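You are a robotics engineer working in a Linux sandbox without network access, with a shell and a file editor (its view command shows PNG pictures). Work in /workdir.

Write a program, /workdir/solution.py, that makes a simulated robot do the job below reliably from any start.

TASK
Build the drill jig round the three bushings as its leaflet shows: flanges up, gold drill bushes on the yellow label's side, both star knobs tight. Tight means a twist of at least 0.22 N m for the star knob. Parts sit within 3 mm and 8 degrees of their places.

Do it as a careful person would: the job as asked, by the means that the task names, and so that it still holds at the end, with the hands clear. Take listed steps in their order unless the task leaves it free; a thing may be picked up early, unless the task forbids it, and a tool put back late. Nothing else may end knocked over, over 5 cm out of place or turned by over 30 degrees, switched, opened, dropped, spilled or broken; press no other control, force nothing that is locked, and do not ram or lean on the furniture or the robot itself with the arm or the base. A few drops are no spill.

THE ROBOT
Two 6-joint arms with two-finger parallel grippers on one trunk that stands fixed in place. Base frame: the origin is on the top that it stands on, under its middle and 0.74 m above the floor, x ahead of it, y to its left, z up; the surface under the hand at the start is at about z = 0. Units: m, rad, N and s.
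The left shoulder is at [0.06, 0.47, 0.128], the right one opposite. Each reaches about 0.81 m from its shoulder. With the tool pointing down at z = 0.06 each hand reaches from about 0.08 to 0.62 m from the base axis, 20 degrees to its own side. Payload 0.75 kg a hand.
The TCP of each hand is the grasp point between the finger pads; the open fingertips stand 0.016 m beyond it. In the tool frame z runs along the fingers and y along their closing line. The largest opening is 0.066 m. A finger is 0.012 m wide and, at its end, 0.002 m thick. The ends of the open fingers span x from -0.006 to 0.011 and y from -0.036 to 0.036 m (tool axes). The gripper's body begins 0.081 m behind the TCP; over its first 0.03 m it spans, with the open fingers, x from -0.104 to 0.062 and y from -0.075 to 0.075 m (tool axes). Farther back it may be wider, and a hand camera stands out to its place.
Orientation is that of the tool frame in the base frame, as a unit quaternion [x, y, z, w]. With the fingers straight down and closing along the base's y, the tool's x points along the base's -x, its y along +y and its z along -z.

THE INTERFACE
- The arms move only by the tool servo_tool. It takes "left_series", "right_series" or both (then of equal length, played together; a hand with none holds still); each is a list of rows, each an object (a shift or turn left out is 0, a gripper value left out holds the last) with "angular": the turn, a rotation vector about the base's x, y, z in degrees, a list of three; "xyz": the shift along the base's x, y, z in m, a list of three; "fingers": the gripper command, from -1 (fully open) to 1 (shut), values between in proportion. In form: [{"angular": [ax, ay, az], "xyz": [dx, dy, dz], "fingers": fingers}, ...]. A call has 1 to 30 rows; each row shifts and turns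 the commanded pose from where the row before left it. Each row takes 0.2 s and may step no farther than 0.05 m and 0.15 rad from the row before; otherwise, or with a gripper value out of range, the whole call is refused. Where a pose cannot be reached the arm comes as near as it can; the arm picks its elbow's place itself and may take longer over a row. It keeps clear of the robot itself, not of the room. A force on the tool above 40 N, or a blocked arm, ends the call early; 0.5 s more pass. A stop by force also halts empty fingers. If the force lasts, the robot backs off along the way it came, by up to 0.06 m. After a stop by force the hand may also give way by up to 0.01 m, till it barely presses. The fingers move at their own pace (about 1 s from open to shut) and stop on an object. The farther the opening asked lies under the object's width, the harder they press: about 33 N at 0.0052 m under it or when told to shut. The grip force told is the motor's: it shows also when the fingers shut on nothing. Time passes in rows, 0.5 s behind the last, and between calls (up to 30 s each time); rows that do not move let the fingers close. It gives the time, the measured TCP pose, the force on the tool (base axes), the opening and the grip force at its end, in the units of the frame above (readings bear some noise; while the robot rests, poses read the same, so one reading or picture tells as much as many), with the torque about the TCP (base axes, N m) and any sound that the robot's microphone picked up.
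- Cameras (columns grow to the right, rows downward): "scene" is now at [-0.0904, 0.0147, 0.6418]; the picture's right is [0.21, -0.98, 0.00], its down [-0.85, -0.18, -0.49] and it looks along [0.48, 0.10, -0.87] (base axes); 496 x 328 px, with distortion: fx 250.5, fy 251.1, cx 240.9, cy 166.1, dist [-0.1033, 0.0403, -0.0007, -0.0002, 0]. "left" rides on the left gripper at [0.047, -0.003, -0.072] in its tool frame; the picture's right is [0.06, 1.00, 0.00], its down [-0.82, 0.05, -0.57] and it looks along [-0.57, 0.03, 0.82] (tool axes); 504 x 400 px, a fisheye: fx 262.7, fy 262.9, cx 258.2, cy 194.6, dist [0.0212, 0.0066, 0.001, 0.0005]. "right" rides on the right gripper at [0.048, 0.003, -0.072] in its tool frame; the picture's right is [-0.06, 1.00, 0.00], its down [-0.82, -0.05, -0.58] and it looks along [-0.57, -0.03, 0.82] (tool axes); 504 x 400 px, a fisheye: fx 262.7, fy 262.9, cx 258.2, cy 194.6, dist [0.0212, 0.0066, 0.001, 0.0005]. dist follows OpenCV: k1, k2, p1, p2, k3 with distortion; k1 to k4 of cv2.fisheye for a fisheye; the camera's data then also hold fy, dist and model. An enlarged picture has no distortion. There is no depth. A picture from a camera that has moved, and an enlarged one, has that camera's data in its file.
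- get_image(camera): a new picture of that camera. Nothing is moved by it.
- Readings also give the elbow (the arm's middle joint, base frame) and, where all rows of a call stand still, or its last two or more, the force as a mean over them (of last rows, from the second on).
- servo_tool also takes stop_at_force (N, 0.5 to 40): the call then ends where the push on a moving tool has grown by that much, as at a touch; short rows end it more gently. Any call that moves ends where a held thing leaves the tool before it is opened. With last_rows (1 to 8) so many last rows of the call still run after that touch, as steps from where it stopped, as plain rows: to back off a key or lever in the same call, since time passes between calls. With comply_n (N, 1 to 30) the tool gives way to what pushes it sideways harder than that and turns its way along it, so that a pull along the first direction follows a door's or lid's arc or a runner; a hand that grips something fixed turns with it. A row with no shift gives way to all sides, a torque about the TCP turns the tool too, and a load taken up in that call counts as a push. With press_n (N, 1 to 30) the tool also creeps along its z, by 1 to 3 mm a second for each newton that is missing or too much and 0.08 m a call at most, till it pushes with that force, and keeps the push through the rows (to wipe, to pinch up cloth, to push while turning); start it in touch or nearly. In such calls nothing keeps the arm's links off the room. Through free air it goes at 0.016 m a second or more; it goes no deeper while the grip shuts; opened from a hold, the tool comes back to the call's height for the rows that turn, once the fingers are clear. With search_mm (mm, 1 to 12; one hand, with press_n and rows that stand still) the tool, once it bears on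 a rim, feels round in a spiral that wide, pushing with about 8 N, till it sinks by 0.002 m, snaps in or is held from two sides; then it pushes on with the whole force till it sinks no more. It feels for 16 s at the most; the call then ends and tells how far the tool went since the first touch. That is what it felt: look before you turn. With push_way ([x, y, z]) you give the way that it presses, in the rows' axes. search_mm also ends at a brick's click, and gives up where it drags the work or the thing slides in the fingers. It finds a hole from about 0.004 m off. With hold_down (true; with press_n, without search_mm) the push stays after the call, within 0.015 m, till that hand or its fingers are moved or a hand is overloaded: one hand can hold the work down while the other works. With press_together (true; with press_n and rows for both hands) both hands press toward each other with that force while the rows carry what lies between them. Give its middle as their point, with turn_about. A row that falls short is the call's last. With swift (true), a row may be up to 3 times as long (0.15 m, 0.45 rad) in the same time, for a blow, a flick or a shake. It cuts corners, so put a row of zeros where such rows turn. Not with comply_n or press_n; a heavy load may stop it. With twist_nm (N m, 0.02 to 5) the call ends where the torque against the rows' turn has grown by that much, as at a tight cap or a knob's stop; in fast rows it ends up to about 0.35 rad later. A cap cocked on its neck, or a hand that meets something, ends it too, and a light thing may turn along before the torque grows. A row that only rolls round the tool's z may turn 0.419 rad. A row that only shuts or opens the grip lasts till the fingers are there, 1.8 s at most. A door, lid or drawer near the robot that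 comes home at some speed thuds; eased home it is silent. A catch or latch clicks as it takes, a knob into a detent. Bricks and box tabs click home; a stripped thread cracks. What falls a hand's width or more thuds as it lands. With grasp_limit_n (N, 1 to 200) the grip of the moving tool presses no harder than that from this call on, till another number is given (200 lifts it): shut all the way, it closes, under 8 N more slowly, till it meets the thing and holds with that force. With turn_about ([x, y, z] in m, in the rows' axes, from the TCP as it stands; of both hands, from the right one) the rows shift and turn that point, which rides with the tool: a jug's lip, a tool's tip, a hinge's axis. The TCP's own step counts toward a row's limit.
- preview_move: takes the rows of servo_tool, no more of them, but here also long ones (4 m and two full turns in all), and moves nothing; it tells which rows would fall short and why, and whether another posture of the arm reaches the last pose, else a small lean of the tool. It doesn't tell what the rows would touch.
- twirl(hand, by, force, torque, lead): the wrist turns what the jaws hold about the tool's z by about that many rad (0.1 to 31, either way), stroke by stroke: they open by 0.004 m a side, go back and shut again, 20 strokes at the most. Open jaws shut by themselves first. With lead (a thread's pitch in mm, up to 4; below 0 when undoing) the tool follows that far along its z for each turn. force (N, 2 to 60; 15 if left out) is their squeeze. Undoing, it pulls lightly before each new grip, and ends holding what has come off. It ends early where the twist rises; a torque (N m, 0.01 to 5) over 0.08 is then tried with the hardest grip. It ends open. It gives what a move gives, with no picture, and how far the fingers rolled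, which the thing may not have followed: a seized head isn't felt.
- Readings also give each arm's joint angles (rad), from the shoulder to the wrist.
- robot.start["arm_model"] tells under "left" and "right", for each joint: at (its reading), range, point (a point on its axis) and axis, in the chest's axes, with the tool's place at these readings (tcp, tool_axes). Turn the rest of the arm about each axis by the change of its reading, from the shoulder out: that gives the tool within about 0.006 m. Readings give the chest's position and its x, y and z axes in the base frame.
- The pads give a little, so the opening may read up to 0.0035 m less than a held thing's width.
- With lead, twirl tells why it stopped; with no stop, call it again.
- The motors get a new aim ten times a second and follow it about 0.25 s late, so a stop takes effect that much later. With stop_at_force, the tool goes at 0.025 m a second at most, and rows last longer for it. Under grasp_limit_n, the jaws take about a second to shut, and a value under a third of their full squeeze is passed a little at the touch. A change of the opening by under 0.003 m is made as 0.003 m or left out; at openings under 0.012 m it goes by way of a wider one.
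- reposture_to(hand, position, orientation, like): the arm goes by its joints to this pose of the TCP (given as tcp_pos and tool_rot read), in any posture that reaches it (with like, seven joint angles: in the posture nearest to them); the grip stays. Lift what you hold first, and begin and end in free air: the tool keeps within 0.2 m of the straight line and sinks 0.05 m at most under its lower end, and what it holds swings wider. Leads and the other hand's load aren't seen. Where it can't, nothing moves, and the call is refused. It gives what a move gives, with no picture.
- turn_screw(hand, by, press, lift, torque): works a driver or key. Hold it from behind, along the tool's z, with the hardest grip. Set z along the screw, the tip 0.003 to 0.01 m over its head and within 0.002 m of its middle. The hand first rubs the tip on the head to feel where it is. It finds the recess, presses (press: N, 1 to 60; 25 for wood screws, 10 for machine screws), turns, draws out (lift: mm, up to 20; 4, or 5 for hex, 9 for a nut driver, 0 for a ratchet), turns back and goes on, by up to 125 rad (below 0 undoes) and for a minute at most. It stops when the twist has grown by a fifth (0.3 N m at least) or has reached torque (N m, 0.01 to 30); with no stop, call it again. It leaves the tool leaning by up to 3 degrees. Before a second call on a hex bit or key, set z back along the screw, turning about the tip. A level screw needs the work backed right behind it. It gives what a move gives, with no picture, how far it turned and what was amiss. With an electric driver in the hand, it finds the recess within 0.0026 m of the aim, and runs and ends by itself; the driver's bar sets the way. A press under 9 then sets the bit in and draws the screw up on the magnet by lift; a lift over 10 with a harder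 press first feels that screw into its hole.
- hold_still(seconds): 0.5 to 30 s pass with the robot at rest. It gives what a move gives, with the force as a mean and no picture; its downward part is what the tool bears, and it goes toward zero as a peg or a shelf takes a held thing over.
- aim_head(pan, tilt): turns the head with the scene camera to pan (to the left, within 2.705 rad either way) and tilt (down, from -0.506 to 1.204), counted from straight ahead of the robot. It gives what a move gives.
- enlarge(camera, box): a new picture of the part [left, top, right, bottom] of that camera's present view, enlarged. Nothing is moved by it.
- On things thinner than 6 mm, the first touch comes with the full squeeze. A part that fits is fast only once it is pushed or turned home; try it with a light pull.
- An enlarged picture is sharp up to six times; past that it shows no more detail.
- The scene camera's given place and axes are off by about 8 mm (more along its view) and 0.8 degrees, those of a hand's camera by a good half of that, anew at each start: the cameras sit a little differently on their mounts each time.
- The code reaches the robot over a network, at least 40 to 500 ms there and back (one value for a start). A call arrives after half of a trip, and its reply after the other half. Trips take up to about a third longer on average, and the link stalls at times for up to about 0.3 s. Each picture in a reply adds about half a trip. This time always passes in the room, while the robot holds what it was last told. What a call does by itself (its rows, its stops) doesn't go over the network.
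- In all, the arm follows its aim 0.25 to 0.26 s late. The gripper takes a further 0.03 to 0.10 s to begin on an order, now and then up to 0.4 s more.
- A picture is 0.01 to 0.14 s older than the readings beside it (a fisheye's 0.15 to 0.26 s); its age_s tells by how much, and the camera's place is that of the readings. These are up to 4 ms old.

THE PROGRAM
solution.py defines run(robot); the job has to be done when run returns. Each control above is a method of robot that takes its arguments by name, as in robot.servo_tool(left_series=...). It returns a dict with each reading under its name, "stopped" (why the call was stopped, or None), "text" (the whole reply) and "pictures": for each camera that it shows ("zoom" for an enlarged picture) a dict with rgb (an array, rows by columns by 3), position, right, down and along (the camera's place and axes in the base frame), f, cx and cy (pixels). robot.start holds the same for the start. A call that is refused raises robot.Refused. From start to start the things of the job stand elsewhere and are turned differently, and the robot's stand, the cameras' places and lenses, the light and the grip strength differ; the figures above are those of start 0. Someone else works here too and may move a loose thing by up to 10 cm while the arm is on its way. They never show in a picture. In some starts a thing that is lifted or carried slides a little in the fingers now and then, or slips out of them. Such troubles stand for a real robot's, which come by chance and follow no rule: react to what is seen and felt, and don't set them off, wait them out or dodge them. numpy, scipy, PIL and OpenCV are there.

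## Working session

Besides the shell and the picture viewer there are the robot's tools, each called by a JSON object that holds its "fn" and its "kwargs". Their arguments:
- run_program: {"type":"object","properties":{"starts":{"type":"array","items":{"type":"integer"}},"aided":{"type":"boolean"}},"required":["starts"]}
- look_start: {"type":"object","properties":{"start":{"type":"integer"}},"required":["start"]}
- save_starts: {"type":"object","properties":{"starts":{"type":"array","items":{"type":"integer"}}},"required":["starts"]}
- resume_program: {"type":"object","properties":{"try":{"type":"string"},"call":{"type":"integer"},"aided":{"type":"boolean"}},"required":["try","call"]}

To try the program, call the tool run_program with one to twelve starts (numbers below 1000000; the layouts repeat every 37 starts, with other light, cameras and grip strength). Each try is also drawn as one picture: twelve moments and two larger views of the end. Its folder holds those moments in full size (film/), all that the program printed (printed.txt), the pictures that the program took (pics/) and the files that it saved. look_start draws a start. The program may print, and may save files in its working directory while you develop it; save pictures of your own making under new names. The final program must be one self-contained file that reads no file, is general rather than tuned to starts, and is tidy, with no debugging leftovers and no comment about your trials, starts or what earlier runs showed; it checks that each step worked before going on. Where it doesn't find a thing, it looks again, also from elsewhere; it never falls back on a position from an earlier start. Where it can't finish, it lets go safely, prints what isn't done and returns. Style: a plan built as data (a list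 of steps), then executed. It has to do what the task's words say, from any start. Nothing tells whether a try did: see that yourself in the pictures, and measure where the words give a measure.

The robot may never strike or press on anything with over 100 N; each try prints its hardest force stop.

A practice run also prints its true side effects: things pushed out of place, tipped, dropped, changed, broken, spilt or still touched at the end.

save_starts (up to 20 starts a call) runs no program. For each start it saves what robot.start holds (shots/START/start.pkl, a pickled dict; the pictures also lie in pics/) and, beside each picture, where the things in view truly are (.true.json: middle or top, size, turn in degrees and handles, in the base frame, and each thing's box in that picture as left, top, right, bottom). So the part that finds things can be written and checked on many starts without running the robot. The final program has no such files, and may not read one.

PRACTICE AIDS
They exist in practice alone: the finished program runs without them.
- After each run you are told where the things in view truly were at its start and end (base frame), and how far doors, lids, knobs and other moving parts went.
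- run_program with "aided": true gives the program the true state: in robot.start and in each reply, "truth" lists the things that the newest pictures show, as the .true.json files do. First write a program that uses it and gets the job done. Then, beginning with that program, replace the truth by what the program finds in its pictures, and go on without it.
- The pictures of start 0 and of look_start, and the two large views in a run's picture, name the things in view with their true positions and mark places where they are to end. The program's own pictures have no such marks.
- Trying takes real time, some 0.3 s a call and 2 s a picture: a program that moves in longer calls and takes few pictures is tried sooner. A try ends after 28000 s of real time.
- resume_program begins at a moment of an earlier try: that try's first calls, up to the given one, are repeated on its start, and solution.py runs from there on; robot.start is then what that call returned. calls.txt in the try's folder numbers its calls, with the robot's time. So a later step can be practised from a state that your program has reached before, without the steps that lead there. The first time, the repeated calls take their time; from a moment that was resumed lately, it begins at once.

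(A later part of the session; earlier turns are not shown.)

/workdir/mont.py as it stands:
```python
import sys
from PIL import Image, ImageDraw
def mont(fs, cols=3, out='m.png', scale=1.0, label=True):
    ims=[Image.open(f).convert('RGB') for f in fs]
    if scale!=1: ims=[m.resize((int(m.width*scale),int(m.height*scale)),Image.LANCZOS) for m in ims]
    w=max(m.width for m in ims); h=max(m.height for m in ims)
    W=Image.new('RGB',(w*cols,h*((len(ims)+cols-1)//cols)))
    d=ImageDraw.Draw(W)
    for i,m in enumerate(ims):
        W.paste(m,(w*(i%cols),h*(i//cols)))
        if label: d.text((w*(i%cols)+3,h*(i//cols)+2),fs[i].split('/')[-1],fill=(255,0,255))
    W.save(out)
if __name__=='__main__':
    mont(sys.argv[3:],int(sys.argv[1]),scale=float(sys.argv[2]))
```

```bash
cd /workdir; grep -E "PICK|TROUBLE|STOP|SEAT|INSERT|LOOSE|SETDOWN|spread 0|see pick" runs/030_start8/log.txt | grep -v "it sank and bears" | cut -c1-190 | head -60
```

```text
[39] LOOSE 19 of 19 plate [145.  26.   6.] 0 0.99; washe [385. 262.   4.] 0 0.82; washe [292. 271.   4.] 0 0.81; gold  [  89. -160.   11.] 0 0.86; pilla [158. 328.  18.] 0 0.77; star  [ 498.
[39] PICK t=80 right spigot at [  68. -344.   22.] pitch 0 lean -0.50 yaw -105 -> [280. -32.  10.] cost 1.93 open 32
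[43]    see pick sup 0.91 n 613 d [ 0.26  5.2  -0.39] [ 0.36 -0.01 -0.1 ]
[47]       spread 0.0 -> 14.3 32.0
[58]  INSERT True [62.  0. 10.] at [60.88 -0.04 10.75] tilt [-0.04  0.16] yaw -134.8 F [-3.  2. 12.]
[63]   SEAT spigot 1.00 [ 0.59 -0.81 -1.11] -0.0
[63] PICK t=139 left spigot at [351.  45.  22.] pitch 0 lean 0.00 yaw 105 -> [282.  91.  10.] cost 0.33 open 32
[68]    see pick sup 0.82 n 494 d [ 0.31  1.58 -1.85] [ 0.19 -0.03 -0.06]
[72]       spread 0.0 -> 14.1 32.2
[83]  INSERT True [-62.   0.  10.] at [-60.9   -0.38  10.57] tilt [0.32 0.16] yaw -0.0 F [-1.  1. 14.]
[88]   SEAT spigot 0.80 [ 0.21  0.31 -0.96] -0.0
[88] PICK t=177 right spigot at [ 363. -155.   22.] pitch 0 lean 0.00 yaw -45 -> [280.  31.  10.] cost 0.86 open 32
[93]    see pick sup 0.00 n 0 d [-11.45   6.22   3.44] [0. 0. 0.]
[93] TROUBLE the spigot is not where it was
[140] LOOSE 17 of 17 plate [145.  26.   6.] 0 1.00; washe [385. 262.   4.] 0 0.83; washe [292. 271.   4.] 0 0.80; gold  [  89. -160.   11.] 0 0.86; pilla [158. 328.  18.] 0 0.79; star  [ 498
[143]   SEAT spigot 0.07 [-0.24 -4.42  0.39] -0.0
[143] PICK t=355 left spigot at [266.  88.  46.] pitch 0 lean 0.00 yaw -165 -> [280.  31.  10.] cost 1.64 open 32
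[147]    see pick sup 0.39 n 224 d [10.9   2.36 -7.17] [-0.   -0.23  0.04]
[147] TROUBLE the spigot is not where it was
[195] LOOSE 17 of 17 plate [145.  26.   6.] 0 1.00; washe [385. 262.   4.] 0 0.83; washe [292. 271.   4.] 0 0.79; gold  [  89. -160.   11.] 0 0.86; pilla [158. 328.  18.] 0 0.79; star  [ 498
[195] PICK t=519 right spigot at [ 428. -173.   12.] pitch 90 lean 0.00 yaw 164 -> [200. -42.  12.] cost 0.20 open 32
[199]    see pick sup 0.20 n 123 d [ 0.73 -0.02 -5.76] [-0.02 -0.05  9.35]
[199] TROUBLE the spigot is not where it was
[246] LOOSE 17 of 17 plate [145.  26.   6.] 0 0.99; washe [385. 262.   4.] 0 0.82; washe [292. 271.   4.] 0 0.79; gold  [  89. -160.   11.] 0 0.86; pilla [158. 328.  18.] 0 0.79; star  [ 498
[250]   SEAT spigot 0.07 [-0.37 -3.71  0.21] -0.0
[250] PICK t=694 left spigot at [268.  89.  46.] pitch 180 lean -0.72 yaw 45 -> [400. 102.  12.] cost 4.01 open 28
[254]    see pick sup 0.23 n 130 d [ 8.07 -1.07 -3.58] [-0.09 -0.12  0.06]
[254] TROUBLE the spigot is not where it was
[302] LOOSE 17 of 17 plate [145.  26.   6.] 0 0.98; washe [385. 262.   4.] 0 0.82; washe [292. 271.   4.] 0 0.79; gold  [  89. -160.   11.] 0 0.86; pilla [158. 328.  18.] 0 0.79; star  [ 498
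[302] PICK t=852 right spigot at [ 405. -169.   22.] pitch 0 lean 0.00 yaw 75 -> [280.  31.  10.] cost 0.86 open 32
[306]    see pick sup 0.11 n 66 d [ 5.19  2.72 -7.19] [ 0.01 -0.1   0.  ]
[306] TROUBLE the spigot is not where it was
[352] LOOSE 17 of 17 plate [145.  26.   6.] 0 0.99; washe [385. 262.   4.] 0 0.82; washe [292. 271.   4.] 0 0.79; gold  [  89. -160.   11.] 0 0.85; pilla [158. 328.  18.] 0 0.79; star  [ 498
[352] PICK t=1016 left spigot at [586. 493.  12.] pitch 90 lean 0.00 yaw -83 -> [464. 424.  12.] cost 0.32 open 32
[356]    see pick sup 0.12 n 98 d [12.73  1.34 -1.09] [0.05 0.   6.54]
[356] TROUBLE the spigot is not where it was
[403] LOOSE 17 of 17 plate [145.  26.   6.] 0 0.98; washe [385. 262.   4.] 0 0.83; washe [292. 271.   4.] 0 0.80; gold  [  89. -160.   11.] 0 0.86; pilla [158. 328.  18.] 0 0.80; star  [ 498
[403] PICK t=1175 right spigot at [ 423. -171.   12.] pitch 90 lean 0.82 yaw 163 -> [200. -20.   0.] cost 5.58 open 32
[407]    see pick sup 0.27 n 172 d [-0.68  2.89 -2.32] [-0.02 -0.04 10.5 ]
[407] TROUBLE the spigot is not where it was
[452] LOOSE 17 of 17 plate [145.  26.   6.] 0 0.99; washe [385. 262.   4.] 0 0.82; washe [292. 271.   4.] 0 0.79; gold  [  89. -160.   11.] 0 0.86; pilla [158. 328.  18.] 0 0.79; star  [ 497
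[452] PICK t=1334 right spigot at [ 423. -171.   12.] pitch 90 lean 0.82 yaw 164 -> [200. -20.   0.] cost 8.61 open 32
[457]    see pick sup 0.28 n 178 d [ 0.84  2.56 -2.84] [ 0.    0.01 10.57]
[457] TROUBLE the spigot is not where it was
[504] LOOSE 17 of 17 plate [145.  26.   6.] 0 0.99; washe [385. 262.   4.] 0 0.82; washe [292. 271.   4.] 0 0.80; gold  [  89. -160.   11.] 0 0.85; pilla [158. 328.  18.] 0 0.79; star  [ 498
[504] PICK t=1500 right spigot at [ 423. -171.   12.] pitch 90 lean 0.82 yaw 164 -> [200. -20.   0.] cost 10.14 open 32
[509]    see pick sup 0.27 n 178 d [ 1.28  2.59 -2.99] [-0.02 -0.04 10.74]
[509] TROUBLE the spigot is not where it was
[555] LOOSE 17 of 17 plate [145.  26.   6.] 0 1.00; washe [385. 262.   4.] 0 0.82; washe [292. 271.   4.] 0 0.80; gold  [  89. -160.   11.] 0 0.86; pilla [158. 328.  18.] 0 0.79; star  [ 498
[555] PICK t=1669 right spigot at [ 423. -171.   12.] pitch 90 lean 0.82 yaw 164 -> [200. -20.   0.] cost 13.10 open 32
[560]    see pick sup 0.27 n 175 d [ 0.92  2.62 -2.75] [-0.02 -0.05 10.71]
[560] TROUBLE the spigot is not where it was
[605] LOOSE 16 of 17 plate [145.  26.   6.] 0 1.00; washe [385. 262.   4.] 0 0.83; washe [292. 271.   4.] 0 0.79; gold  [  89. -160.   11.] 0 0.85; pilla [158. 328.  18.] 0 0.79; star  [ 498
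[609]   SEAT spigot 0.08 [ 1.31 -3.95  0.27] -0.0
[609] TROUBLE no spigot was found
[653] LOOSE 16 of 17 plate [145.  26.   6.] 0 0.99; washe [385. 262.   4.] 0 0.83; washe [292. 271.   4.] 0 0.79; star  [ 500. -214.   13.] 0 0.77; gold  [  89. -160.   11.] 0 0.86; pilla [1
[658]   SEAT spigot 0.06 [ 2.01 -4.23  0.33] -0.0
[658] TROUBLE no spigot was found
```

```bash
cd /workdir; sed -n '/^\[64\] PICK/,/^\[80\]/p' runs/030_start0/log.txt | cut -c1-170; sed -n '/^\[88\] PICK/,/^\[96\]/p' runs/030_start8/log.txt | cut -c1-170; ls runs/030_start0/o00[67]* runs/030_start8/o009*; python3 mont.py 3 1 runs/030_start0/o0068.jpg runs/030_start0/o0153.jpg runs/030_start8/o0093.jpg runs/030_start8/o0199.jpg runs/030_start8/o0407.jpg runs/030_start0/o0170.jpg
```

```text
[64] PICK t=140 right spigot at [329. -94.  22.] pitch 0 lean 0.50 yaw -150 -> [328.  81.  10.] cost 2.00 open 32
[65]       spread 50.0 -> 50.2 0.0
[67]       move z 97.9 err [-0.06  0.24 -0.94] [-0.06  0.11 -0.04] F [0. 1. 3.]
[68]    see pick sup 0.83 n 519 d [ 2.36  2.87 -1.4 ] [-0.05  0.    0.01]
[69]       spread 31.5 -> 31.2 0.1
[70]       move z 67.8 err [-0.99 -3.21 -2.86] [-0.48  0.13  0.03] F [-3. -4.  0.]
[71]       move z 45.8 err [-1.11 -1.08 -1.54] [-0.08  0.18  0.12] F [-2. -5.  2.]
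[72]       move z 45.8 err [-0.89 -0.92 -1.31] [-0.03  0.17  0.08] F [-3. -5.  0.]
[73]       move z 45.8 err [ 0.01  0.07 -0.15] [0.17 0.07 0.05] F [-3. -5.  1.]
[74]       spread 0.0 -> 0.0 25.2
[74] TROUBLE the fingers missed the spigot
[75]       spread 66.0 -> 66.0 0.1
[76]       spread 12.0 -> 12.0 0.1
[78]       spread 66.0 -> 65.5 0.1
[88]    see survey sup 0.86 n 379 d [ 1.45 -0.95  0.1 ] [-0.02  0.06  0.21]
[88]    see survey sup 0.86 n 380 d [ 1.5  -0.93  0.02] [0.02 0.05 0.25]
[88]   guesses [0. 0.] 727
[90]   guesses [ 0.28 -0.15  0.01] washe [373. -80.   5.] 0 0.42; gold  [ 335. -252.   32.] 0 0.66; gold  [ 338. -252.   33.] 180 0.55; gold  [ 334. -205.   32.] 0 0.59; 
[92]   guesses [ 0.48 -0.15  0.01] black [473. -69.  10.] 0 0.45; black [474. -67.  10.] 180 0.41; gold  [402.  42.  11.] 0 0.67; gold  [402.  42.   8.] 90 0.44; gold  [4
[95]   guesses [0.28 0.15 0.01] 
[98]   guesses [0.48 0.15 0.01] washe [341. 330.   5.] 0 0.40; spigo [480. 250.  22.] 0 0.43
[101]   guesses [ 0.08 -0.15  0.01] black [ 252. -288.   32.] 180 0.53
[104]   guesses [0.08 0.15 0.01] bushi [183.  68.  13.] 0 0.41
[107]   guesses [ 0.28 -0.45  0.01] 
[109]   guesses [ 0.48 -0.45  0.01] spigo [ 474. -593.   22.] 0 0.40
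[112]   guesses [ 0.08 -0.45  0.01] 
[116]   guesses [0.28 0.45 0.01] bushi [343. 357.  13.] 0 0.43
[118]   guesses [0.48 0.45 0.01] pilla [497. 582.  18.] 0 0.40; black [490. 579.  11.] 0 0.41; black [633. 523.   7.] 90 0.41; bushi [342. 356.  13.] 0 0.51
[121]   guesses [0.08 0.45 0.01] 
[121] LOOSE 18 of 18 plate [231.  78.   6.] 0 0.98; washe [427.  11.   5.] 0 0.78; washe [186. 250.   5.] 0 0.78; star  [ 580. -214.   13.] 0 0.75; star  [ 427. -150.   1
[121] STATE
[121] PICK t=324 right spigot at [476. -68.  22.] pitch 0 lean -0.50 yaw 15 -> [328.  81.  10.] cost 2.24 open 32
[122]       spread 50.0 -> 50.4 0.1
[126]       move z 94.6 err [1.   0.54 2.43] [ 0.3  -0.11  0.01] F [1. 1. 3.]
[127]    see pick sup 0.95 n 624 d [ 5.37  3.31 -0.09] [ 0.   -0.22 -0.  ]
[128]       spread 31.5 -> 31.5 0.1
[129]       move z 65.7 err [-0.65 -0.8  -2.1 ] [-0.16  0.18  0.35] F [-5. -5. -0.]
[130]       move z 43.8 err [-1.37 -1.08 -0.63] [-0.09  0.09 -0.02] F [-4. -6.  1.]
[131]       move z 43.8 err [-0.82 -1.09 -0.6 ] [-0.07  0.01 -0.01] F [-4. -5.  0.]
[132]       spread 0.0 -> 14.0 33.0
[133]       move z 68.9 err [-0.04  0.32 -1.48] [0.25 0.14 0.07] F [-1. -0. -5.]
[135]    see sight_jig sup 0.80 n 195 d [ 4.26  1.91 -0.65] [ 0.52  0.14 -0.09]
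[136]    see best sup 0.79 n 657 d [ 6.56  1.55 -0.53] [ 0.03 -0.63  0.1 ]
[136]    hold [10.1   0.08 15.49] axis [27.03 -0.02] 
[137]       move z 85.2 err [-0.22  0.9   2.54] [ 0.44 -0.1  -0.05] F [2. 2. 2.]
[138]    see sight_jig sup 0.73 n 431 d [ 0.46 -0.69  2.15] [ 0.12  0.01 -0.13]
[139]       move z 80.0 err [ 0.57  0.13 -1.09] [0.18 0.13 0.02] F [-2. -7.  0.]
[140]       move z 75.0 err [0.41 0.47 0.23] [ 0.14  0.04 -0.21] F [0. 2. 1.]
[141]       move z 71.0 err [-0.47 -0.45 -1.53] [-0.08  0.08  0.1 ] F [0. 2. 2.]
[142]       move z 60.0 err [0.16 0.12 1.51] [-0.01 -0.09  0.14] F [0. 2. 2.]
[143]       move z 51.0 err [0.32 0.21 3.04] [-0.04 -0.26  0.17] F [-2.  0.  8.]
[143]  INSERT True [ 0.  0. 10.] at [-0.26  0.39 12.19] tilt [ 0.08 -0.24] yaw -74.8 F [-2.  0.  8.]
[143]   release at [-0.26  0.39 12.19] tilt [ 0.08 -0.24] yaw -74.8 F [-2.  0.  8.]
[144]       spread 26.0 -> 26.0 0.2
[145]       move z 70.6 err [ 0.28 -0.03  0.7 ] [-0.01 -0.17  0.18] F [ 0. -1. -3.]
[147]    see sight_seat sup 0.65 n 455 d [0.48 1.02 0.3 ] [0.56 0.01 0.24]
[148]    see sight_seat sup 0.91 n 622 d [-0.51 -1.51  2.2 ] [-0.38  0.03  0.03]
[148]   SEAT spigot 0.91 [ 1.49 -0.5   2.21] 0.0
[148] STATE
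[148] PICK t=368 right spigot at [373. -83.  12.] pitch 90 lean 0.75 yaw -159 -> [120. -40.   0.] cost 7.89 open 32
[149]       spread 50.0 -> 50.2 0.1
[152]       move z 67.1 err [-1.59 -0.45 -2.82] [-0.13  0.32  0.13] F [-1. -0.  2.]
[153]    see pick sup 0.25 n 162 d [0.68 2.69 3.2 ] [-0.01  0.03 10.15]
[153] TROUBLE the spigot is not where it was
[154]       spread 66.0 -> 66.0 0.1
[155]       spread 62.2 -> 62.1 0.0
[157]       spread 66.0 -> 66.0 0.1
[167]    see survey sup 0.85 n 443 d [-3.13 -2.12  0.05] [ 0.01 -0.04  0.47]
[167]    see survey sup 0.85 n 444 d [-3.19 -2.14  0.14] [-0.02 -0.02  0.42]
[167]   guesses [0. 0.] 811
[167] LOOSE 17 of 17 plate [231.  78.   6.] 0 0.98; washe [186. 250.   5.] 0 0.78; washe [427.  11.   5.] 0 0.78; star  [ 427. -150.   13.] 0 0.75; bushi [ 96. 214.  13.]
[169]    see sight_seat sup 0.64 n 477 d [-3.29 -0.99  0.36] [0.16 0.05 0.32]
[170]    see sight_seat sup 0.07 n 39 d [-3.87 -0.87  0.11] [-0.   -0.01 -0.  ]
[170]   SEAT spigot 0.07 [ 0.88 -3.86  0.11] -0.0
[170] STATE
[170] PICK t=424 left spigot at [320.  18.  46.] pitch 0 lean 0.00 yaw -165 -> [334. 144.  10.] cost 1.93 open 32
[171]       spread 50.0 -> 49.9 0.0
[173]       move z 129.0 err [ 1.9  -0.42  3.96] [-0.35 -0.28  0.09] F [ 5. -9.  1.]
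[174]    see pick sup 0.48 n 268 d [ 7.14  0.45 -8.65] [ 0.04 -0.27  0.01]
[175]       spread 31.5 -> 30.9 0.0
[176]       move z 87.3 err [-0.72 -0.11 -1.1 ] [0.05 0.09 0.1 ] F [-1.  2.  0.]
[177]       move z 62.3 err [ 0.76 -0.09  0.77] [0.01 0.06 0.08] F [ 1. -2.  2.]
[178]       spread 0.0 -> 14.0 33.1
[179]       move z 87.6 err [ 0.18  0.43 -1.57] [ 0.03 -0.1  -0.09] F [-2. -0. -5.]
[181]    see sight_jig sup 0.79 n 240 d [-3.45 -0.68  0.11] [-0.07  0.21  0.51]
[182]    see best sup 0.83 n 560 d [ 0.62 -1.74 -5.93] [0.37 0.11 0.  ]
[182]    hold [ 2.18  0.14 18.72] axis [-0.45  0.05] 
[183]       move z 95.8 err [-2.03 -0.61 -2.02] [ 0.14  0.26 -0.25] F [ 0. -0.  1.]
[184]    see sight_jig sup 0.78 n 403 d [ 0.53 -0.18  0.63] [ 0.32  0.1  -0.1 ]
[185]       move z 88.7 err [-1.27 -0.31 -0.91] [0.07 0.26 0.29] F [-0. -1.  2.]
[186]       move z 83.7 err [ 0.35  0.48 -0.42] [ 0.36  0.16 -0.05] F [ 0. -1.  2.]
[187]       move z 79.7 err [-0.43 -0.26  0.28] [ 0.13 -0.06 -0.09] F [ 1. -1.  1.]
[188]       move z 68.7 err [ 0.18 -0.28  0.07] [-0.08 -0.17  0.03] F [ 1. -1.  2.]
[189]       move z 59.7 err [ 0.61 -0.65  3.57] [-0.28  0.01  0.02] F [-1.  0. 14.]
[189]  INSERT True [-62.   0.  10.] at [-61.17   0.71  11.55] tilt [0.04 0.11] yaw 15.0 F [-1.  0. 14.]
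[189]   release at [-61.17   0.71  11.55] tilt [0.04 0.11] yaw 15.0 F [-1.  0. 14.]
[190]       spread 26.0 -> 26.0 0.0
[191]       move z 79.4 err [0.45 0.55 0.29] [-0.46 -0.27  0.16] F [ 0.  0. -3.]
[193]    see sight_seat sup 0.68 n 486 d [-0.07 -0.01  1.34] [ 0.15  0.   -0.02]
[194]    see sight_seat sup 0.78 n 476 d [ 0.32 -0.08  0.  ] [0.22 0.24 0.06]
[194]   SEAT spigot 0.78 [0.08 0.32 0.  ] 0.1
[194] STATE
[194] PICK t=458 left bushing at [ 96. 214.  13.] pitch 0 lean 0.00 yaw 60 -> [330. 143.  34.] cost 0.33 open 60
[195]       spread 60.0 -> 60.1 0.0
[197]       move z 93.1 err [-0.2  -0.18 -1.71] [ 0.57 -0.2  -0.19] F [ 1. -0.  2.]
[198]    see pick sup 0.76 n 433 d [ 1.01 -1.28  0.  ] [-0.01  0.1   0.02]
[199]       move z 60.1 err [ 0.48  0.27 -1.14] [0.14 0.2  0.06] F [-0. -1.  2.]
[200]       move z 35.1 err [-0.32 -0.07  0.19] [ 0.22 -0.15  0.07] F [-0. -1.  2.]
[201]       spread 0.0 -> 42.6 32.8
[202]       move z 59.5 err [-0.29  0.87 -0.28] [ 0.   -0.23 -0.02] F [ 0. -1. -5.]
[204]    see sight_jig sup 0.63 n 351 d [ 0.4   0.31 -0.03] [ 0.23  0.14 -0.09]
[205]    see best sup 0.77 n 664 d [ 0.09 -0.42  0.71] [ 0.08  0.07 -0.  ]
[205]    hold [ 3.22  0.11 11.5 ] axis [0.07 0.13] 
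[206]       move z 106.7 err [ 1.56 -0.29  1.92] [-0.32  0.06  0.23] F [-0. -1.  1.]
[207]    see sight_jig sup 0.52 n 442 d [-0.22 -0.35  0.61] [ 0.24 -0.01  0.1 ]
[208]       move z 99.3 err [-0.87 -0.47  0.54] [0.03 0.12 0.  ] F [ 1. -1.  2.]
[209]       move z 94.3 err [ 0.65 -0.98  0.57] [0.03 0.11 0.09] F [ 1. -1.  1.]
[210]       move z 90.3 err [-0.3   0.37 -0.59] [ 0.01  0.11 -0.07] F [ 0. -1.  1.]
[211]       move z 79.3 err [-0.23  0.13  0.08] [ 0.12 -0.13 -0.21] F [ 1. -1.  1.]
[212]       move z 64.3 err [ 0.22 -0.76  3.62] [-0.24 -0.4   0.02] F [-1.  0. 12.]
[212]  INSERT True [-62.   0.  34.] at [-61.18   0.1   35.48] tilt [-0.   -0.41] yaw 0.0 F [-1.  0. 12.]
[212]   release at [-61.18   0.1   35.48] tilt [-0.   -0.41] yaw 0.0 F [-1.  0. 12.]
[213]       spread 54.6 -> 54.6 0.0
[214]       move z 85.0 err [-0.13  0.34  1.44] [-0.32 -0.34 -0.06] F [ 0.  1. -3.]
[216]    see sight_seat sup 0.65 n 777 d [ 0.06 -0.04  0.56] [ 0.13 -0.11  0.1 ]
[217]    see sight_seat sup 0.84 n 566 d [0.19 0.03 0.8 ] [0.03 0.1  0.03]
[217]   SEAT bushing 0.84 [-0.03  0.19  0.8 ] 0.0
[217] STATE
[217] PICK t=492 left bushing at [337. 343.  13.] pitch 0 lean 0.00 yaw -180 -> [330.  19.  34.] cost 0.42 open 60
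[218]       spread 60.0 -> 59.5 0.0
[220]       move z 92.9 err [ 0.19 -0.03 -1.79] [0.02 0.31 0.32] F [ 0. -0.  3.]
[221]    see pick sup 0.79 n 561 d [-0.03 -0.02 -0.25] [ 0.06  0.08 -0.04]
[222]       move z 59.7 err [-0.32 -0.51 -0.81] [ 0.03  0.28 -0.26] F [1. 0. 3.]
[223]       move z 34.7 err [ 0.25  0.53 -0.37] [0.1  0.19 0.12] F [ 0. -1.  3.]
[224]       spread 0.0 -> 42.9 32.9
[225]       move z 59.0 err [-0.33  1.39 -0.37] [0.18 0.05 0.18] F [ 0.  1. -5.]
[227]    see sight_jig sup 0.59 n 389 d [-0.49 -1.16 -0.57] [0.09 0.13 0.27]
[228]    see best sup 0.79 n 670 d [0.02 0.67 0.32] [-0.11  0.17  0.  ]
[228]    hold [ 3.01  0.11 11.32] axis [-0.06  0.16] 
[229]       move z 105.7 err [ 0.78 -0.55  2.11] [-0.13  0.16 -0.01] F [ 1. -1.  0.]
[230]    see sight_jig sup 0.71 n 701 d [ 0.19 -1.52  1.38] [-0.09  0.47  0.09]
[231]       move z 99.8 err [-0.72 -0.54  0.81] [ 0.02 -0.26 -0.14] F [ 1. -0.  2.]
[232]       move z 94.8 err [ 0.34 -0.3   0.67] [ 0.08 -0.17 -0.04] F [ 1. -1.  2.]
[233]       move z 90.8 err [ 1.17 -0.05  0.08] [-0.28  0.09  0.02] F [-0. -1.  1.]
[234]       move z 79.8 err [-0.12  0.51 -0.53] [-0.18  0.05 -0.08] F [ 1. -1.  1.]
[235]       move z 64.8 err [-0.16  0.22  0.38] [-0.19  0.05 -0.02] F [ 1. -2.  1.]
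[235]  INSERT True [62.  0. 34.] at [61.48  0.03 32.86] tilt [-0.28  0.51] yaw 165.0 F [ 1. -2.  1.]
[235]   release at [61.48  0.03 32.86] tilt [-0.28  0.51] yaw 165.0 F [ 1. -2.  1.]
[236]       spread 54.9 -> 54.9 0.1
[237]       move z 83.6 err [-0.28  0.78  2.02] [-0.07 -0.35 -0.11] F [ 0. -1. -3.]
[239]    see sight_seat sup 0.67 n 890 d [0.13 1.52 0.18] [ 0.03  0.1  -0.2 ]
[240]    see sight_seat sup 0.23 n 144 d [-1.33 -3.43 -1.94] [-0.04 -0.04  0.  ]
[240]   SEAT bushing 0.23 [ 3.43 -1.33 -1.94] 0.0
[240] TROUBLE the bushing was not seen in its seat
[241]       spread 66.0 -> 65.8 0.0
[243]       spread 66.0 -> 65.8 0.0
[244]       spread 66.0 -> 66.0 0.1
[254]    see survey sup 0.75 n 511 d [-0.09  1.48  0.12] [ 0.01 -0.03 -0.37]
[254]    see survey sup 0.76 n 518 d [-0.15  1.46  0.23] [-0.03 -0.03 -0.43]
[254]   guesses [0. 0.] 619
[254] LOOSE 15 of 15 plate [231.  78.   6.] 0 0.98; washe [427.  11.   4.] 0 0.79; washe [186. 250.   5.] 0 0.77; star  [ 427. -150.   13.] 0 0.74; bushi [330.  19.  37.]
[256]    see sight_seat sup 0.59 n 474 d [-0.04  2.89 -0.45] [-0.06 -0.1  -0.27]
[257]    see sight_seat sup 0.05 n 39 d [-2.05 -2.55  0.54] [0. 0. 0.]
[257]   SEAT bushing 0.05 [ 2.55 -2.04  0.54] 0.0
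[259]    see sight_seat sup 0.58 n 518 d [0.65 4.11 0.26] [-0.07 -0.09  0.15]
[260]    see sight_seat sup 0.30 n 183 d [-0.12  1.92 -0.9 ] [ 0.01 -0.02  0.  ]
[260]   SEAT bushing 0.30 [-1.93 -0.1  -0.9 ] 0.0
[260] STATE
[260] PICK t=569 left bushing at [330.  19.  37.] pitch 0 lean 0.00 yaw 45 -> [330.  17.  34.] cost 0.42 open 60
[261]       spread 60.0 -> 59.8 0.0
[263]       move z 117.0 err [ 1.01  0.42 -0.67] [ 0.02 -0.14  0.15] F [ 2. -2.  2.]
[264]    see pick sup 0.83 n 444 d [ 0.26  1.02 -1.21] [ 0.06  0.06 -0.03]
[265]       move z 82.8 err [ 0.32 -0.14 -0.67] [-0.02 -0.15  0.02] F [ 0. -0.  2.]
[266]       move z 57.8 err [0.19 0.41 0.49] [-0.01 -0.01 -0.04] F [ 1. -1.  2.]
[267]       spread 0.0 -> 42.6 32.4
[268]       move z 82.7 err [-0.84  1.37 -2.12] [0.23 0.24 0.06] F [-0.  0. -4.]
[270]    see sight_jig sup 0.60 n 447 d [1.45 1.72 1.27] [-0.03  0.25 -0.14]
[271]    see best sup 0.76 n 660 d [ 0.2  -0.12  0.51] [ 0.02 -0.5   0.  ]
[271]    hold [ 3.15  0.1  11.99] axis [-0.24  0.24] 
[272]       move z 108.3 err [-1.97 -0.   -2.12] [ 0.2   0.15 -0.12] F [-2.  3. -1.]
[273]    see sight_jig sup 0.60 n 441 d [-0.18 -0.38  1.14] [-0.22  0.09 -0.02]
[274]       move z 100.4 err [-0.31  0.34  0.61] [ 0.02  0.11 -0.02] F [ 5. -8. -1.]
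[275]       move z 95.4 err [-1.   -0.93  1.25] [-0.14  0.01 -0.09] F [ 0. -1.  1.]
[276]       move z 91.4 err [-0.76 -0.46 -0.37] [-0.    0.04 -0.09] F [ 1. -2.  1.]
[277]       move z 80.4 err [0.54 0.54 0.04] [-0.   -0.02 -0.08] F [ 1. -2.  0.]
[278]       move z 65.4 err [ 0.94 -0.04 -1.17] [ 0.07 -0.03 -0.09] F [ 1. -1.  1.]
[278]  INSERT True [62.  0. 34.] at [61.66  1.26 31.2 ] tilt [-0.15  0.06] yaw -120.1 F [ 1. -1.  1.]
[278]   release at [61.66  1.26 31.2 ] tilt [-0.15  0.06] yaw -120.1 F [ 1. -1.  1.]
[279]       spread 54.6 -> 54.6 0.0
[280]       move z 83.3 err [1.33 1.46 1.83] [-0.27 -0.27 -0.09] F [-0. -0. -2.]
[282]    see sight_seat sup 0.59 n 537 d [0.25 0.25 1.85] [-0.22  0.13  0.04]
[283]    see sight_seat sup 0.24 n 133 d [ 3.1   0.79 -1.75] [ 0.02 -0.02  0.  ]
[283]   SEAT bushing 0.24 [-0.79  3.11 -1.74] 0.0
[283] TROUBLE the bushing was not seen in its seat
[284]       spread 66.0 -> 65.5 0.0
[286]       spread 66.0 -> 65.5 0.1
[287]       spread 66.0 -> 66.0 0.1
[298]    see survey sup 0.75 n 505 d [-1.44  0.07  0.35] [ 0.01 -0.04 -0.16]
[298]    see survey sup 0.75 n 511 d [-1.48  0.05  0.43] [-0.03 -0.07 -0.22]
[298]   guesses [0. 0.] 535
[298] LOOSE 15 of 15 plate [231.  78.   6.] 0 0.98; washe [186. 250.   5.] 0 0.79; washe [427.  11.   5.] 0 0.78; bushi [332.  19.  37.] 0 0.73; star  [ 427. -150.   13.]
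[300]    see sight_seat sup 0.59 n 465 d [-1.3   1.43 -0.05] [-0.08 -0.06  0.03]
[301]    see sight_seat sup 0.08 n 65 d [-1.91 -3.81  1.19] [-0.   -0.02  0.  ]
[301]   SEAT bushing 0.08 [ 3.81 -1.92  1.19] 0.0
[303]    see sight_seat sup 0.59 n 537 d [-0.98  2.37  0.85] [0.13 0.15 0.05]
[304]    see sight_seat sup 0.32 n 192 d [ 1.56  3.55 -1.21] [ 0.   -0.01 -0.  ]
[304]   SEAT bushing 0.32 [-3.55  1.57 -1.21] -0.0
[304] STATE
[304] PICK t=641 left bushing at [332.  19.  37.] pitch 0 lean 0.00 yaw -135 -> [331.  18.  34.] cost 0.43 open 60
[305]       spread 60.0 -> 59.5 0.0
[308]       move z 117.0 err [-1.03 -0.5  -1.36] [0.26 0.23 0.14] F [ 2. -2.  2.]
[309]    see pick sup 0.83 n 446 d [-1.29 -0.55 -1.61] [ 0.17 -0.04 -0.01]
< truncated lines 213-669 >
...36.  11.] 90 0.41; black [98. 84. 10.] 0 0.62; black [97. 82.  7.] 90 0.58; black [97. 83. 11.] 180 0.45
[273]   guesses [ 0.48 -0.15  0.01] pilla [ 434. -176.   18.] 0 0.40
[275]   guesses [ 0.28 -0.15  0.01] gold  [ 294. -245.   32.] 0 0.53; gold  [ 293. -248.   33.] 180 0.40; gold  [415. -61.  10.] 0 0.48; gold  [416. -59.  11.] 180 0.48
[279]   guesses [0.08 0.15 0.01] 
[281]   guesses [0.48 0.15 0.01] 
[284]   guesses [ 0.48 -0.45  0.01] 
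[286]   guesses [ 0.08 -0.15  0.01] pilla [185. -79.  18.] 0 0.40
[289]   guesses [ 0.28 -0.45  0.01] gold  [ 287. -304.   32.] 0 0.63; gold  [ 287. -301.   33.] 180 0.57
[293]   guesses [0.28 0.45 0.01] 
[296]   guesses [0.08 0.45 0.01] 
[298]       move z 268.7 err [ 0.96 -1.24  0.88] [ 0.38 -0.58 -0.08] F [-0. -0. -3.]
[299]   guesses [0.48 0.45 0.01] bushi [609. 571.  18.] 69 0.47; bushi [585. 574.  18.] 69 0.47; spigo [590. 476.  12.] 90 0.42; pilla [589. 485.  18.] 0 0.50; pilla [591
[302]   guesses [ 0.08 -0.45  0.01] black [ 125. -267.   11.] 0 0.70; black [ 125. -268.    8.] 90 0.42; black [ 126. -267.   10.] 180 0.52; gold  [ 232. -380.   11.] 0 0
[302] LOOSE 17 of 17 plate [145.  26.   6.] 0 0.98; washe [385. 262.   4.] 0 0.82; washe [292. 271.   4.] 0 0.79; gold  [  89. -160.   11.] 0 0.86; pilla [158. 328.  18.]
[302] STATE
[302] PICK t=852 right spigot at [ 405. -169.   22.] pitch 0 lean 0.00 yaw 75 -> [280.  31.  10.] cost 0.86 open 32
[303]       spread 50.0 -> 50.0 0.1
[305]       move z 105.0 err [-0.06  2.95  1.52] [ 0.23 -0.55  0.24] F [1. 0. 2.]
[306]    see pick sup 0.11 n 66 d [ 5.19  2.72 -7.19] [ 0.01 -0.1   0.  ]
[306] TROUBLE the spigot is not where it was
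[307]       spread 66.0 -> 65.9 0.0
[308]       spread 62.0 -> 61.9 0.0
[310]       spread 66.0 -> 65.9 0.1
[320]    see survey sup 0.84 n 436 d [-0.42 -1.37  0.25] [ 0.05 -0.14  0.37]
[320]    see survey sup 0.84 n 436 d [-0.42 -1.36  0.25] [ 0.05 -0.13  0.37]
[320]   guesses [0. 0.] 745
[322]   guesses [0.08 0.15 0.01] black [94. 78. 11.] 180 0.45
[325]   guesses [ 0.48 -0.15  0.01] pilla [ 434. -176.   18.] 0 0.43
[327]   guesses [ 0.28 -0.15  0.01] black [ 424. -178.   10.] 180 0.45; pilla [ 328. -265.   11.] 90 0.43; gold  [ 295. -245.   32.] 0 0.52; gold  [ 291. -248.   33.] 180
[331]   guesses [0.28 0.15 0.01] black [99. 85. 11.] 0 0.60; black [96. 82.  7.] 90 0.56; black [97. 82. 11.] 180 0.46
[334]   guesses [ 0.48 -0.45  0.01] 
[336]   guesses [ 0.28 -0.45  0.01] 
[338]   guesses [ 0.08 -0.15  0.01] 
[341]   guesses [0.48 0.15 0.01] 
[344]   guesses [ 0.08 -0.45  0.01] black [ 125. -267.   11.] 0 0.70; black [ 125. -267.   10.] 180 0.48; gold  [ 230. -382.   11.] 0 0.54
[347]   guesses [0.48 0.45 0.01] spigo [586. 493.  12.] 90 0.46; pilla [593. 520.  11.] 90 0.42; pilla [592. 520.  11.] 90 0.42
[349]   guesses [0.28 0.45 0.01] 
[352]   guesses [0.08 0.45 0.01] 
[352] LOOSE 17 of 17 plate [145.  26.   6.] 0 0.99; washe [385. 262.   4.] 0 0.82; washe [292. 271.   4.] 0 0.79; gold  [  89. -160.   11.] 0 0.85; pilla [158. 328.  18.]
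[352] STATE
[352] PICK t=1016 left spigot at [586. 493.  12.] pitch 90 lean 0.00 yaw -83 -> [464. 424.  12.] cost 0.32 open 32
[353]       spread 50.0 -> 50.0 0.0
[355]       move z 84.0 err [ 0.1  -3.07  0.74] [ 0.43 -0.48  0.05] F [ 1. -0.  2.]
[356]    see pick sup 0.12 n 98 d [12.73  1.34 -1.09] [0.05 0.   6.54]
[356] TROUBLE the spigot is not where it was
[357]       spread 62.0 -> 61.9 0.0
[359]       spread 66.0 -> 65.9 0.0
[360]       spread 66.0 -> 65.9 0.0
[370]    see survey sup 0.85 n 438 d [-0.39 -1.36  0.17] [ 0.08 -0.15  0.41]
[370]    see survey sup 0.85 n 437 d [-0.37 -1.35  0.12] [ 0.12 -0.14  0.45]
[370]   guesses [0. 0.] 706
[372]   guesses [0.48 0.45 0.01] black [583. 500.   7.] 90 0.44; pilla [567. 551.  11.] 90 0.43
[374]   guesses [0.28 0.45 0.01] 
[376]   guesses [0.48 0.15 0.01] gold  [416. -56.  11.] 0 0.61; gold  [415. -61.   7.] 90 0.60
[378]   guesses [0.28 0.15 0.01] 
[382]   guesses [0.08 0.45 0.01] 
[385]       move z 268.7 err [-0.67  0.34  1.55] [-0.39 -0.02 -0.11] F [-0.  0. -4.]
[386]   guesses [0.08 0.15 0.01] 
[389]   guesses [ 0.48 -0.15  0.01] spigo [ 423. -171.   12.] 90 0.41; pilla [ 434. -176.   18.] 0 0.40
[391]   guesses [ 0.28 -0.15  0.01] black [ 424. -178.   10.] 180 0.45; gold  [ 294. -244.   32.] 0 0.50; gold  [ 292. -246.   33.] 180 0.43
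[394]   guesses [ 0.48 -0.45  0.01] bushi [ 355. -473.   18.] 69 0.40; pilla [ 355. -465.   18.] 0 0.42
[396]   guesses [ 0.28 -0.45  0.01] black [ 363. -335.   10.] 180 0.50
[400]   guesses [ 0.08 -0.15  0.01] 
[403]   guesses [ 0.08 -0.45  0.01] gold  [ 232. -382.   11.] 0 0.75; gold  [ 231. -382.   10.] 180 0.47; black [ 125. -268.   11.] 0 0.69; black [ 126. -269.    7.] 90 0
[403] LOOSE 17 of 17 plate [145.  26.   6.] 0 0.98; washe [385. 262.   4.] 0 0.83; washe [292. 271.   4.] 0 0.80; gold  [  89. -160.   11.] 0 0.86; pilla [158. 328.  18.]
[403] STATE
[403] PICK t=1175 right spigot at [ 423. -171.   12.] pitch 90 lean 0.82 yaw 163 -> [200. -20.   0.] cost 5.58 open 32
[404]       spread 50.0 -> 50.0 0.0
[406]       move z 63.6 err [ 1.21  3.01 -0.14] [ 0.42 -0.25  0.35] F [0. 1. 2.]
[407]    see pick sup 0.27 n 172 d [-0.68  2.89 -2.32] [-0.02 -0.04 10.5 ]
[407] TROUBLE the spigot is not where it was
[408]       spread 66.0 -> 65.9 0.0
[409]       spread 62.0 -> 61.9 0.0
[411]       spread 66.0 -> 65.9 0.1
[421]    see survey sup 0.83 n 430 d [-0.51 -1.38  0.3 ] [ 0.04 -0.07  0.37]
[421]    see survey sup 0.83 n 432 d [-0.49 -1.38  0.28] [ 0.05 -0.08  0.38]
[421]   guesses [0. 0.] 727
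[423]   guesses [ 0.48 -0.15  0.01] spigo [ 423. -171.   12.] 90 0.41; pilla [ 434. -176.   18.] 0 0.43
[425]   guesses [ 0.28 -0.15  0.01] black [ 424. -178.   10.] 180 0.43; gold  [ 295. -245.   32.] 0 0.46; gold  [416. -58.  11.] 0 0.64; gold  [416. -58.  11.] 180 0.52
[428]   guesses [ 0.48 -0.45  0.01] pilla [ 351. -465.   18.] 0 0.42
[430]   guesses [ 0.28 -0.45  0.01] black [ 363. -335.   10.] 180 0.48
[433]   guesses [0.48 0.15 0.01] 
[436]   guesses [ 0.08 -0.15  0.01] 
[439]   guesses [0.28 0.15 0.01] black [99. 86. 11.] 0 0.61; black [95. 84.  7.] 90 0.58
[442]   guesses [ 0.08 -0.45  0.01] black [ 125. -266.   11.] 0 0.71; black [ 125. -266.   10.] 180 0.48; gold  [ 231. -380.   11.] 0 0.77; gold  [ 231. -381.   10.] 180 
[445]   guesses [0.08 0.15 0.01] 
[448]   guesses [0.48 0.45 0.01] bushi [596. 535.  18.] 69 0.43; black [608. 462.   8.] 90 0.40
[450]   guesses [0.28 0.45 0.01] 
[452]   guesses [0.08 0.45 0.01] 
[452] LOOSE 17 of 17 plate [145.  26.   6.] 0 0.99; washe [385. 262.   4.] 0 0.82; washe [292. 271.   4.] 0 0.79; gold  [  89. -160.   11.] 0 0.86; pilla [158. 328.  18.]
[452] STATE
[452] PICK t=1334 right spigot at [ 423. -171.   12.] pitch 90 lean 0.82 yaw 164 -> [200. -20.   0.] cost 8.61 open 32
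[453]       spread 50.0 -> 50.0 0.1
[456]       move z 63.7 err [-1.11  1.77 -0.15] [ 0.82 -0.27  0.39] F [-2.  0.  2.]
[457]    see pick sup 0.28 n 178 d [ 0.84  2.56 -2.84] [ 0.    0.01 10.57]
[457] TROUBLE the spigot is not where it was
[458]       spread 66.0 -> 65.9 0.1
[459]       spread 62.0 -> 61.9 0.0
[461]       spread 66.0 -> 65.9 0.0
[471]    see survey sup 0.83 n 432 d [-0.41 -1.37  0.18] [ 0.06 -0.13  0.4 ]
[471]    see survey sup 0.83 n 431 d [-0.44 -1.39  0.24] [ 0.02 -0.12  0.36]
[471]   guesses [0. 0.] 664
[473]   guesses [ 0.48 -0.15  0.01] spigo [ 423. -171.   12.] 90 0.41; pilla [ 435. -176.   18.] 0 0.40
[475]   guesses [ 0.28 -0.15  0.01] black [ 425. -176.   10.] 180 0.47; pilla [333. -37.  18.] 0 0.40; gold  [ 294. -245.   32.] 0 0.51; gold  [415. -58.  10.] 0 0.66; go
[478]   guesses [ 0.48 -0.45  0.01] bushi [ 356. -475.   18.] 69 0.40; pilla [ 356. -467.   18.] 0 0.41
[480]   guesses [ 0.28 -0.45  0.01] black [ 363. -335.   10.] 180 0.60
[483]   guesses [0.48 0.15 0.01] gold  [416. -56.  11.] 0 0.63; gold  [415. -61.   8.] 90 0.60
[486]       move z 255.1 err [-1.48  0.11 -1.2 ] [-0.02 -0.12  0.25] F [-0. -4. -2.]
[487]   guesses [ 0.08 -0.15  0.01] 
[490]   guesses [0.28 0.15 0.01] black [99. 84. 11.] 0 0.61; black [97. 81.  8.] 90 0.54
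[493]   guesses [ 0.08 -0.45  0.01] gold  [ 229. -382.   10.] 0 0.50; black [ 126. -267.   11.] 0 0.72; black [ 125. -268.   10.] 180 0.44
[496]   guesses [0.08 0.15 0.01] 
[499]   guesses [0.48 0.45 0.01] bushi [573. 521.  13.] 0 0.41; bushi [596. 533.  18.] 69 0.45
[501]       move z 268.7 err [ 1.25 -1.38 -2.58] [-0.06  0.58 -0.15] F [-1.  0.  1.]
[502]   guesses [0.28 0.45 0.01] 
[504]   guesses [0.08 0.45 0.01] 
[504] LOOSE 17 of 17 plate [145.  26.   6.] 0 0.99; washe [385. 262.   4.] 0 0.82; washe [292. 271.   4.] 0 0.80; gold  [  89. -160.   11.] 0 0.85; pilla [158. 328.  18.]
[504] STATE
[504] PICK t=1500 right spigot at [ 423. -171.   12.] pitch 90 lean 0.82 yaw 164 -> [200. -20.   0.] cost 10.14 open 32
[505]       spread 50.0 -> 50.0 0.1
[508]       move z 63.7 err [-2.07  0.79 -0.11] [0.52 0.01 0.22] F [0. 0. 2.]
[509]    see pick sup 0.27 n 178 d [ 1.28  2.59 -2.99] [-0.02 -0.04 10.74]
[509] TROUBLE the spigot is not where it was
[510]       spread 66.0 -> 65.9 0.0
[511]       spread 62.0 -> 61.9 0.1
[513]       spread 66.0 -> 65.9 0.1
[523]    see survey sup 0.83 n 432 d [-0.39 -1.37  0.16] [ 0.04 -0.12  0.37]
[523]    see survey sup 0.83 n 432 d [-0.41 -1.37  0.19] [ 0.04 -0.11  0.38]
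[523]   guesses [0. 0.] 715
[525]   guesses [ 0.48 -0.15  0.01] spigo [ 423. -171.   12.] 90 0.42; pilla [ 434. -176.   18.] 0 0.40; black [ 619. -128.   11.] 180 0.41; black [ 619. -128.   11.] 180
[528]   guesses [0.08 0.15 0.01] black [94. 82. 11.] 0 0.48; black [97. 81.  8.] 90 0.45; black [92. 79. 11.] 180 0.42
[531]   guesses [ 0.28 -0.15  0.01] pilla [ 403. -139.   18.] 0 0.40; gold  [ 291. -295.   32.] 0 0.62; gold  [ 290. -298.   33.] 180 0.58; gold  [ 291. -249.   32.] 0 0.
[534]   guesses [0.28 0.15 0.01] black [98. 84. 11.] 0 0.62; black [96. 82.  7.] 90 0.56; black [96. 82. 11.] 180 0.47
[537]   guesses [ 0.48 -0.45  0.01] 
[539]   guesses [ 0.28 -0.45  0.01] 
[541]   guesses [0.48 0.15 0.01] gold  [416. -56.  10.] 0 0.63; gold  [415. -61.   8.] 90 0.63; gold  [415. -58.  11.] 180 0.42
[544]   guesses [ 0.08 -0.15  0.01] 
[547]   guesses [ 0.08 -0.45  0.01] gold  [ 232. -380.   11.] 0 0.73; black [ 125. -267.   11.] 0 0.56; black [ 125. -268.    8.] 90 0.40; black [ 125. -267.   10.] 180 0
[550]   guesses [0.48 0.45 0.01] pilla [591. 519.  11.] 90 0.42; black [591. 500.   7.] 90 0.42; bushi [569. 517.  13.] 0 0.41; black [590. 501.   7.] 90 0.44; pilla [588
[552]   guesses [0.28 0.45 0.01] pilla [399. 363.  18.] 0 0.40; bushi [140. 520.  18.] 69 0.43
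[555]   guesses [0.08 0.45 0.01] 
[555] LOOSE 17 of 17 plate [145.  26.   6.] 0 1.00; washe [385. 262.   4.] 0 0.82; washe [292. 271.   4.] 0 0.80; gold  [  89. -160.   11.] 0 0.86; pilla [158. 328.  18.]
[555] STATE
[555] PICK t=1669 right spigot at [ 423. -171.   12.] pitch 90 lean 0.82 yaw 164 -> [200. -20.   0.] cost 13.10 open 32
[556]       spread 50.0 -> 50.0 0.1
[559]       move z 63.7 err [-1.51  1.73 -0.05] [ 0.06 -0.36  0.12] F [-1.  0.  3.]
[560]    see pick sup 0.27 n 175 d [ 0.92  2.62 -2.75] [-0.02 -0.05 10.71]
[560] TROUBLE the spigot is not where it was
[561]       spread 66.0 -> 65.9 0.0
[562]       spread 62.0 -> 61.9 0.0
[564]       spread 66.0 -> 65.9 0.1
[574]    see survey sup 0.83 n 430 d [-0.43 -1.37  0.26] [ 0.04 -0.13  0.38]
[574]    see survey sup 0.83 n 432 d [-0.45 -1.39  0.3 ] [ 0.   -0.13  0.35]
[574]   guesses [0. 0.] 691
[576]   guesses [ 0.48 -0.15  0.01] pilla [ 434. -176.   18.] 0 0.41; black [ 617. -129.   10.] 180 0.41
[578]   guesses [ 0.28 -0.15  0.01] black [ 424. -178.   10.] 0 0.42; black [ 424. -178.   10.] 180 0.44; gold  [ 294. -244.   32.] 0 0.51; gold  [ 291. -246.   33.] 180 
[581]   guesses [ 0.48 -0.45  0.01] pilla [ 354. -464.   18.] 0 0.41
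[583]   guesses [ 0.28 -0.45  0.01] black [ 364. -335.   10.] 180 0.46
[586]   guesses [0.48 0.15 0.01] gold  [415. -56.  11.] 0 0.64; gold  [415. -59.   7.] 90 0.60
[589]   guesses [ 0.08 -0.15  0.01] pilla [178. -80.  18.] 0 0.40
[592]   guesses [0.28 0.15 0.01] pilla [155. 308.  11.] 90 0.40
[595]   guesses [ 0.08 -0.45  0.01] black [ 124. -266.   11.] 0 0.68; black [ 124. -267.    8.] 90 0.41; black [ 125. -264.   11.] 180 0.52; gold  [ 230. -379.   11.] 0 0
[598]   guesses [0.08 0.15 0.01] pilla [ 42. 185.  18.] 0 0.64
[601]   guesses [0.48 0.45 0.01] pilla [574. 540.  11.] 90 0.40; bushi [570. 522.  13.] 0 0.41; bushi [600. 534.  18.] 69 0.40; pilla [594. 536.  11.] 90 0.41; pilla [578
[603]   guesses [0.28 0.45 0.01] 
[605]   guesses [0.08 0.45 0.01] 
[605] LOOSE 16 of 17 plate [145.  26.   6.] 0 1.00; washe [385. 262.   4.] 0 0.83; washe [292. 271.   4.] 0 0.79; gold  [  89. -160.   11.] 0 0.85; pilla [158. 328.  18.]
[608]    see sight_seat sup 0.63 n 480 d [-0.29 -0.01  1.15] [0.23 0.02 0.07]
[609]    see sight_seat sup 0.08 n 48 d [-3.96 -1.31  0.27] [ 0.01 -0.05 -0.02]
[609]   SEAT spigot 0.08 [ 1.31 -3.95  0.27] -0.0
[609] STATE
[609] TROUBLE no spigot was found
[610]       spread 66.0 -> 65.9 0.0
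[611]       spread 66.0 -> 65.9 0.1
[621]    see survey sup 0.84 n 435 d [-0.35 -1.35  0.1 ] [ 0.08 -0.14  0.42]
[621]    see survey sup 0.84 n 435 d [-0.34 -1.35  0.08] [ 0.08 -0.14  0.42]
[621]   guesses [0. 0.] 658
[623]       move z 206.8 err [ 0.19 -0.79  0.2 ] [ 0.05 -0.09  0.28] F [-3. -2. -1.]
[624]   guesses [ 0.48 -0.15  0.01] pilla [ 434. -177.   18.] 0 0.41; star  [ 500. -214.   13.] 0 0.77; star  [ 500. -213.   13.] 180 0.64
[626]   guesses [ 0.28 -0.15  0.01] black [ 424. -178.   10.] 180 0.43; gold  [ 294. -244.   32.] 0 0.51
[629]   guesses [ 0.48 -0.45  0.01] pilla [ 355. -464.   18.] 0 0.41
[631]   guesses [ 0.28 -0.45  0.01] black [ 363. -335.   10.] 180 0.47
[634]   guesses [0.48 0.15 0.01] gold  [416. -57.  11.] 0 0.63; gold  [415. -62.   7.] 90 0.61
[637]   guesses [ 0.08 -0.15  0.01] 
[640]   guesses [0.28 0.15 0.01] pilla [156. 306.  11.] 90 0.40
[643]   guesses [ 0.08 -0.45  0.01] black [ 125. -267.   11.] 0 0.70; black [ 125. -266.   10.] 180 0.52; gold  [ 231. -380.   11.] 0 0.76; gold  [ 231. -381.   10.] 180 
[646]   guesses [0.08 0.15 0.01] 
[649]   guesses [0.48 0.45 0.01] pilla [582. 515.  11.] 90 0.40
[651]   guesses [0.28 0.45 0.01] 
[653]   guesses [0.08 0.45 0.01] 
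[653] LOOSE 16 of 17 plate [145.  26.   6.] 0 0.99; washe [385. 262.   4.] 0 0.83; washe [292. 271.   4.] 0 0.79; star  [ 500. -214.   13.] 0 0.77; gold  [  89. -160.   1
[656]       move z 170.6 err [-1.01 -1.9   0.07] [-0.12 -0.29 -0.15] F [-4.  7. -3.]
[657]    see sight_seat sup 0.59 n 443 d [ 0.07 -0.01  1.88] [0.19 0.02 0.1 ]
[658]    see sight_seat sup 0.06 n 35 d [-4.23 -2.01  0.33] [ 0.01 -0.02 -0.01]
[658]   SEAT spigot 0.06 [ 2.01 -4.23  0.33] -0.0
[658] STATE
[658] TROUBLE no spigot was found
[659]       spread 66.0 -> 65.9 0.0
[660]       spread 66.0 -> 65.9 0.0
[661] END fitted 2 real 1673 s
runs/030_start0/o0063.jpg
runs/030_start0/o0064.jpg
runs/030_start0/o0068.jpg
runs/030_start8/o0093.jpg
```

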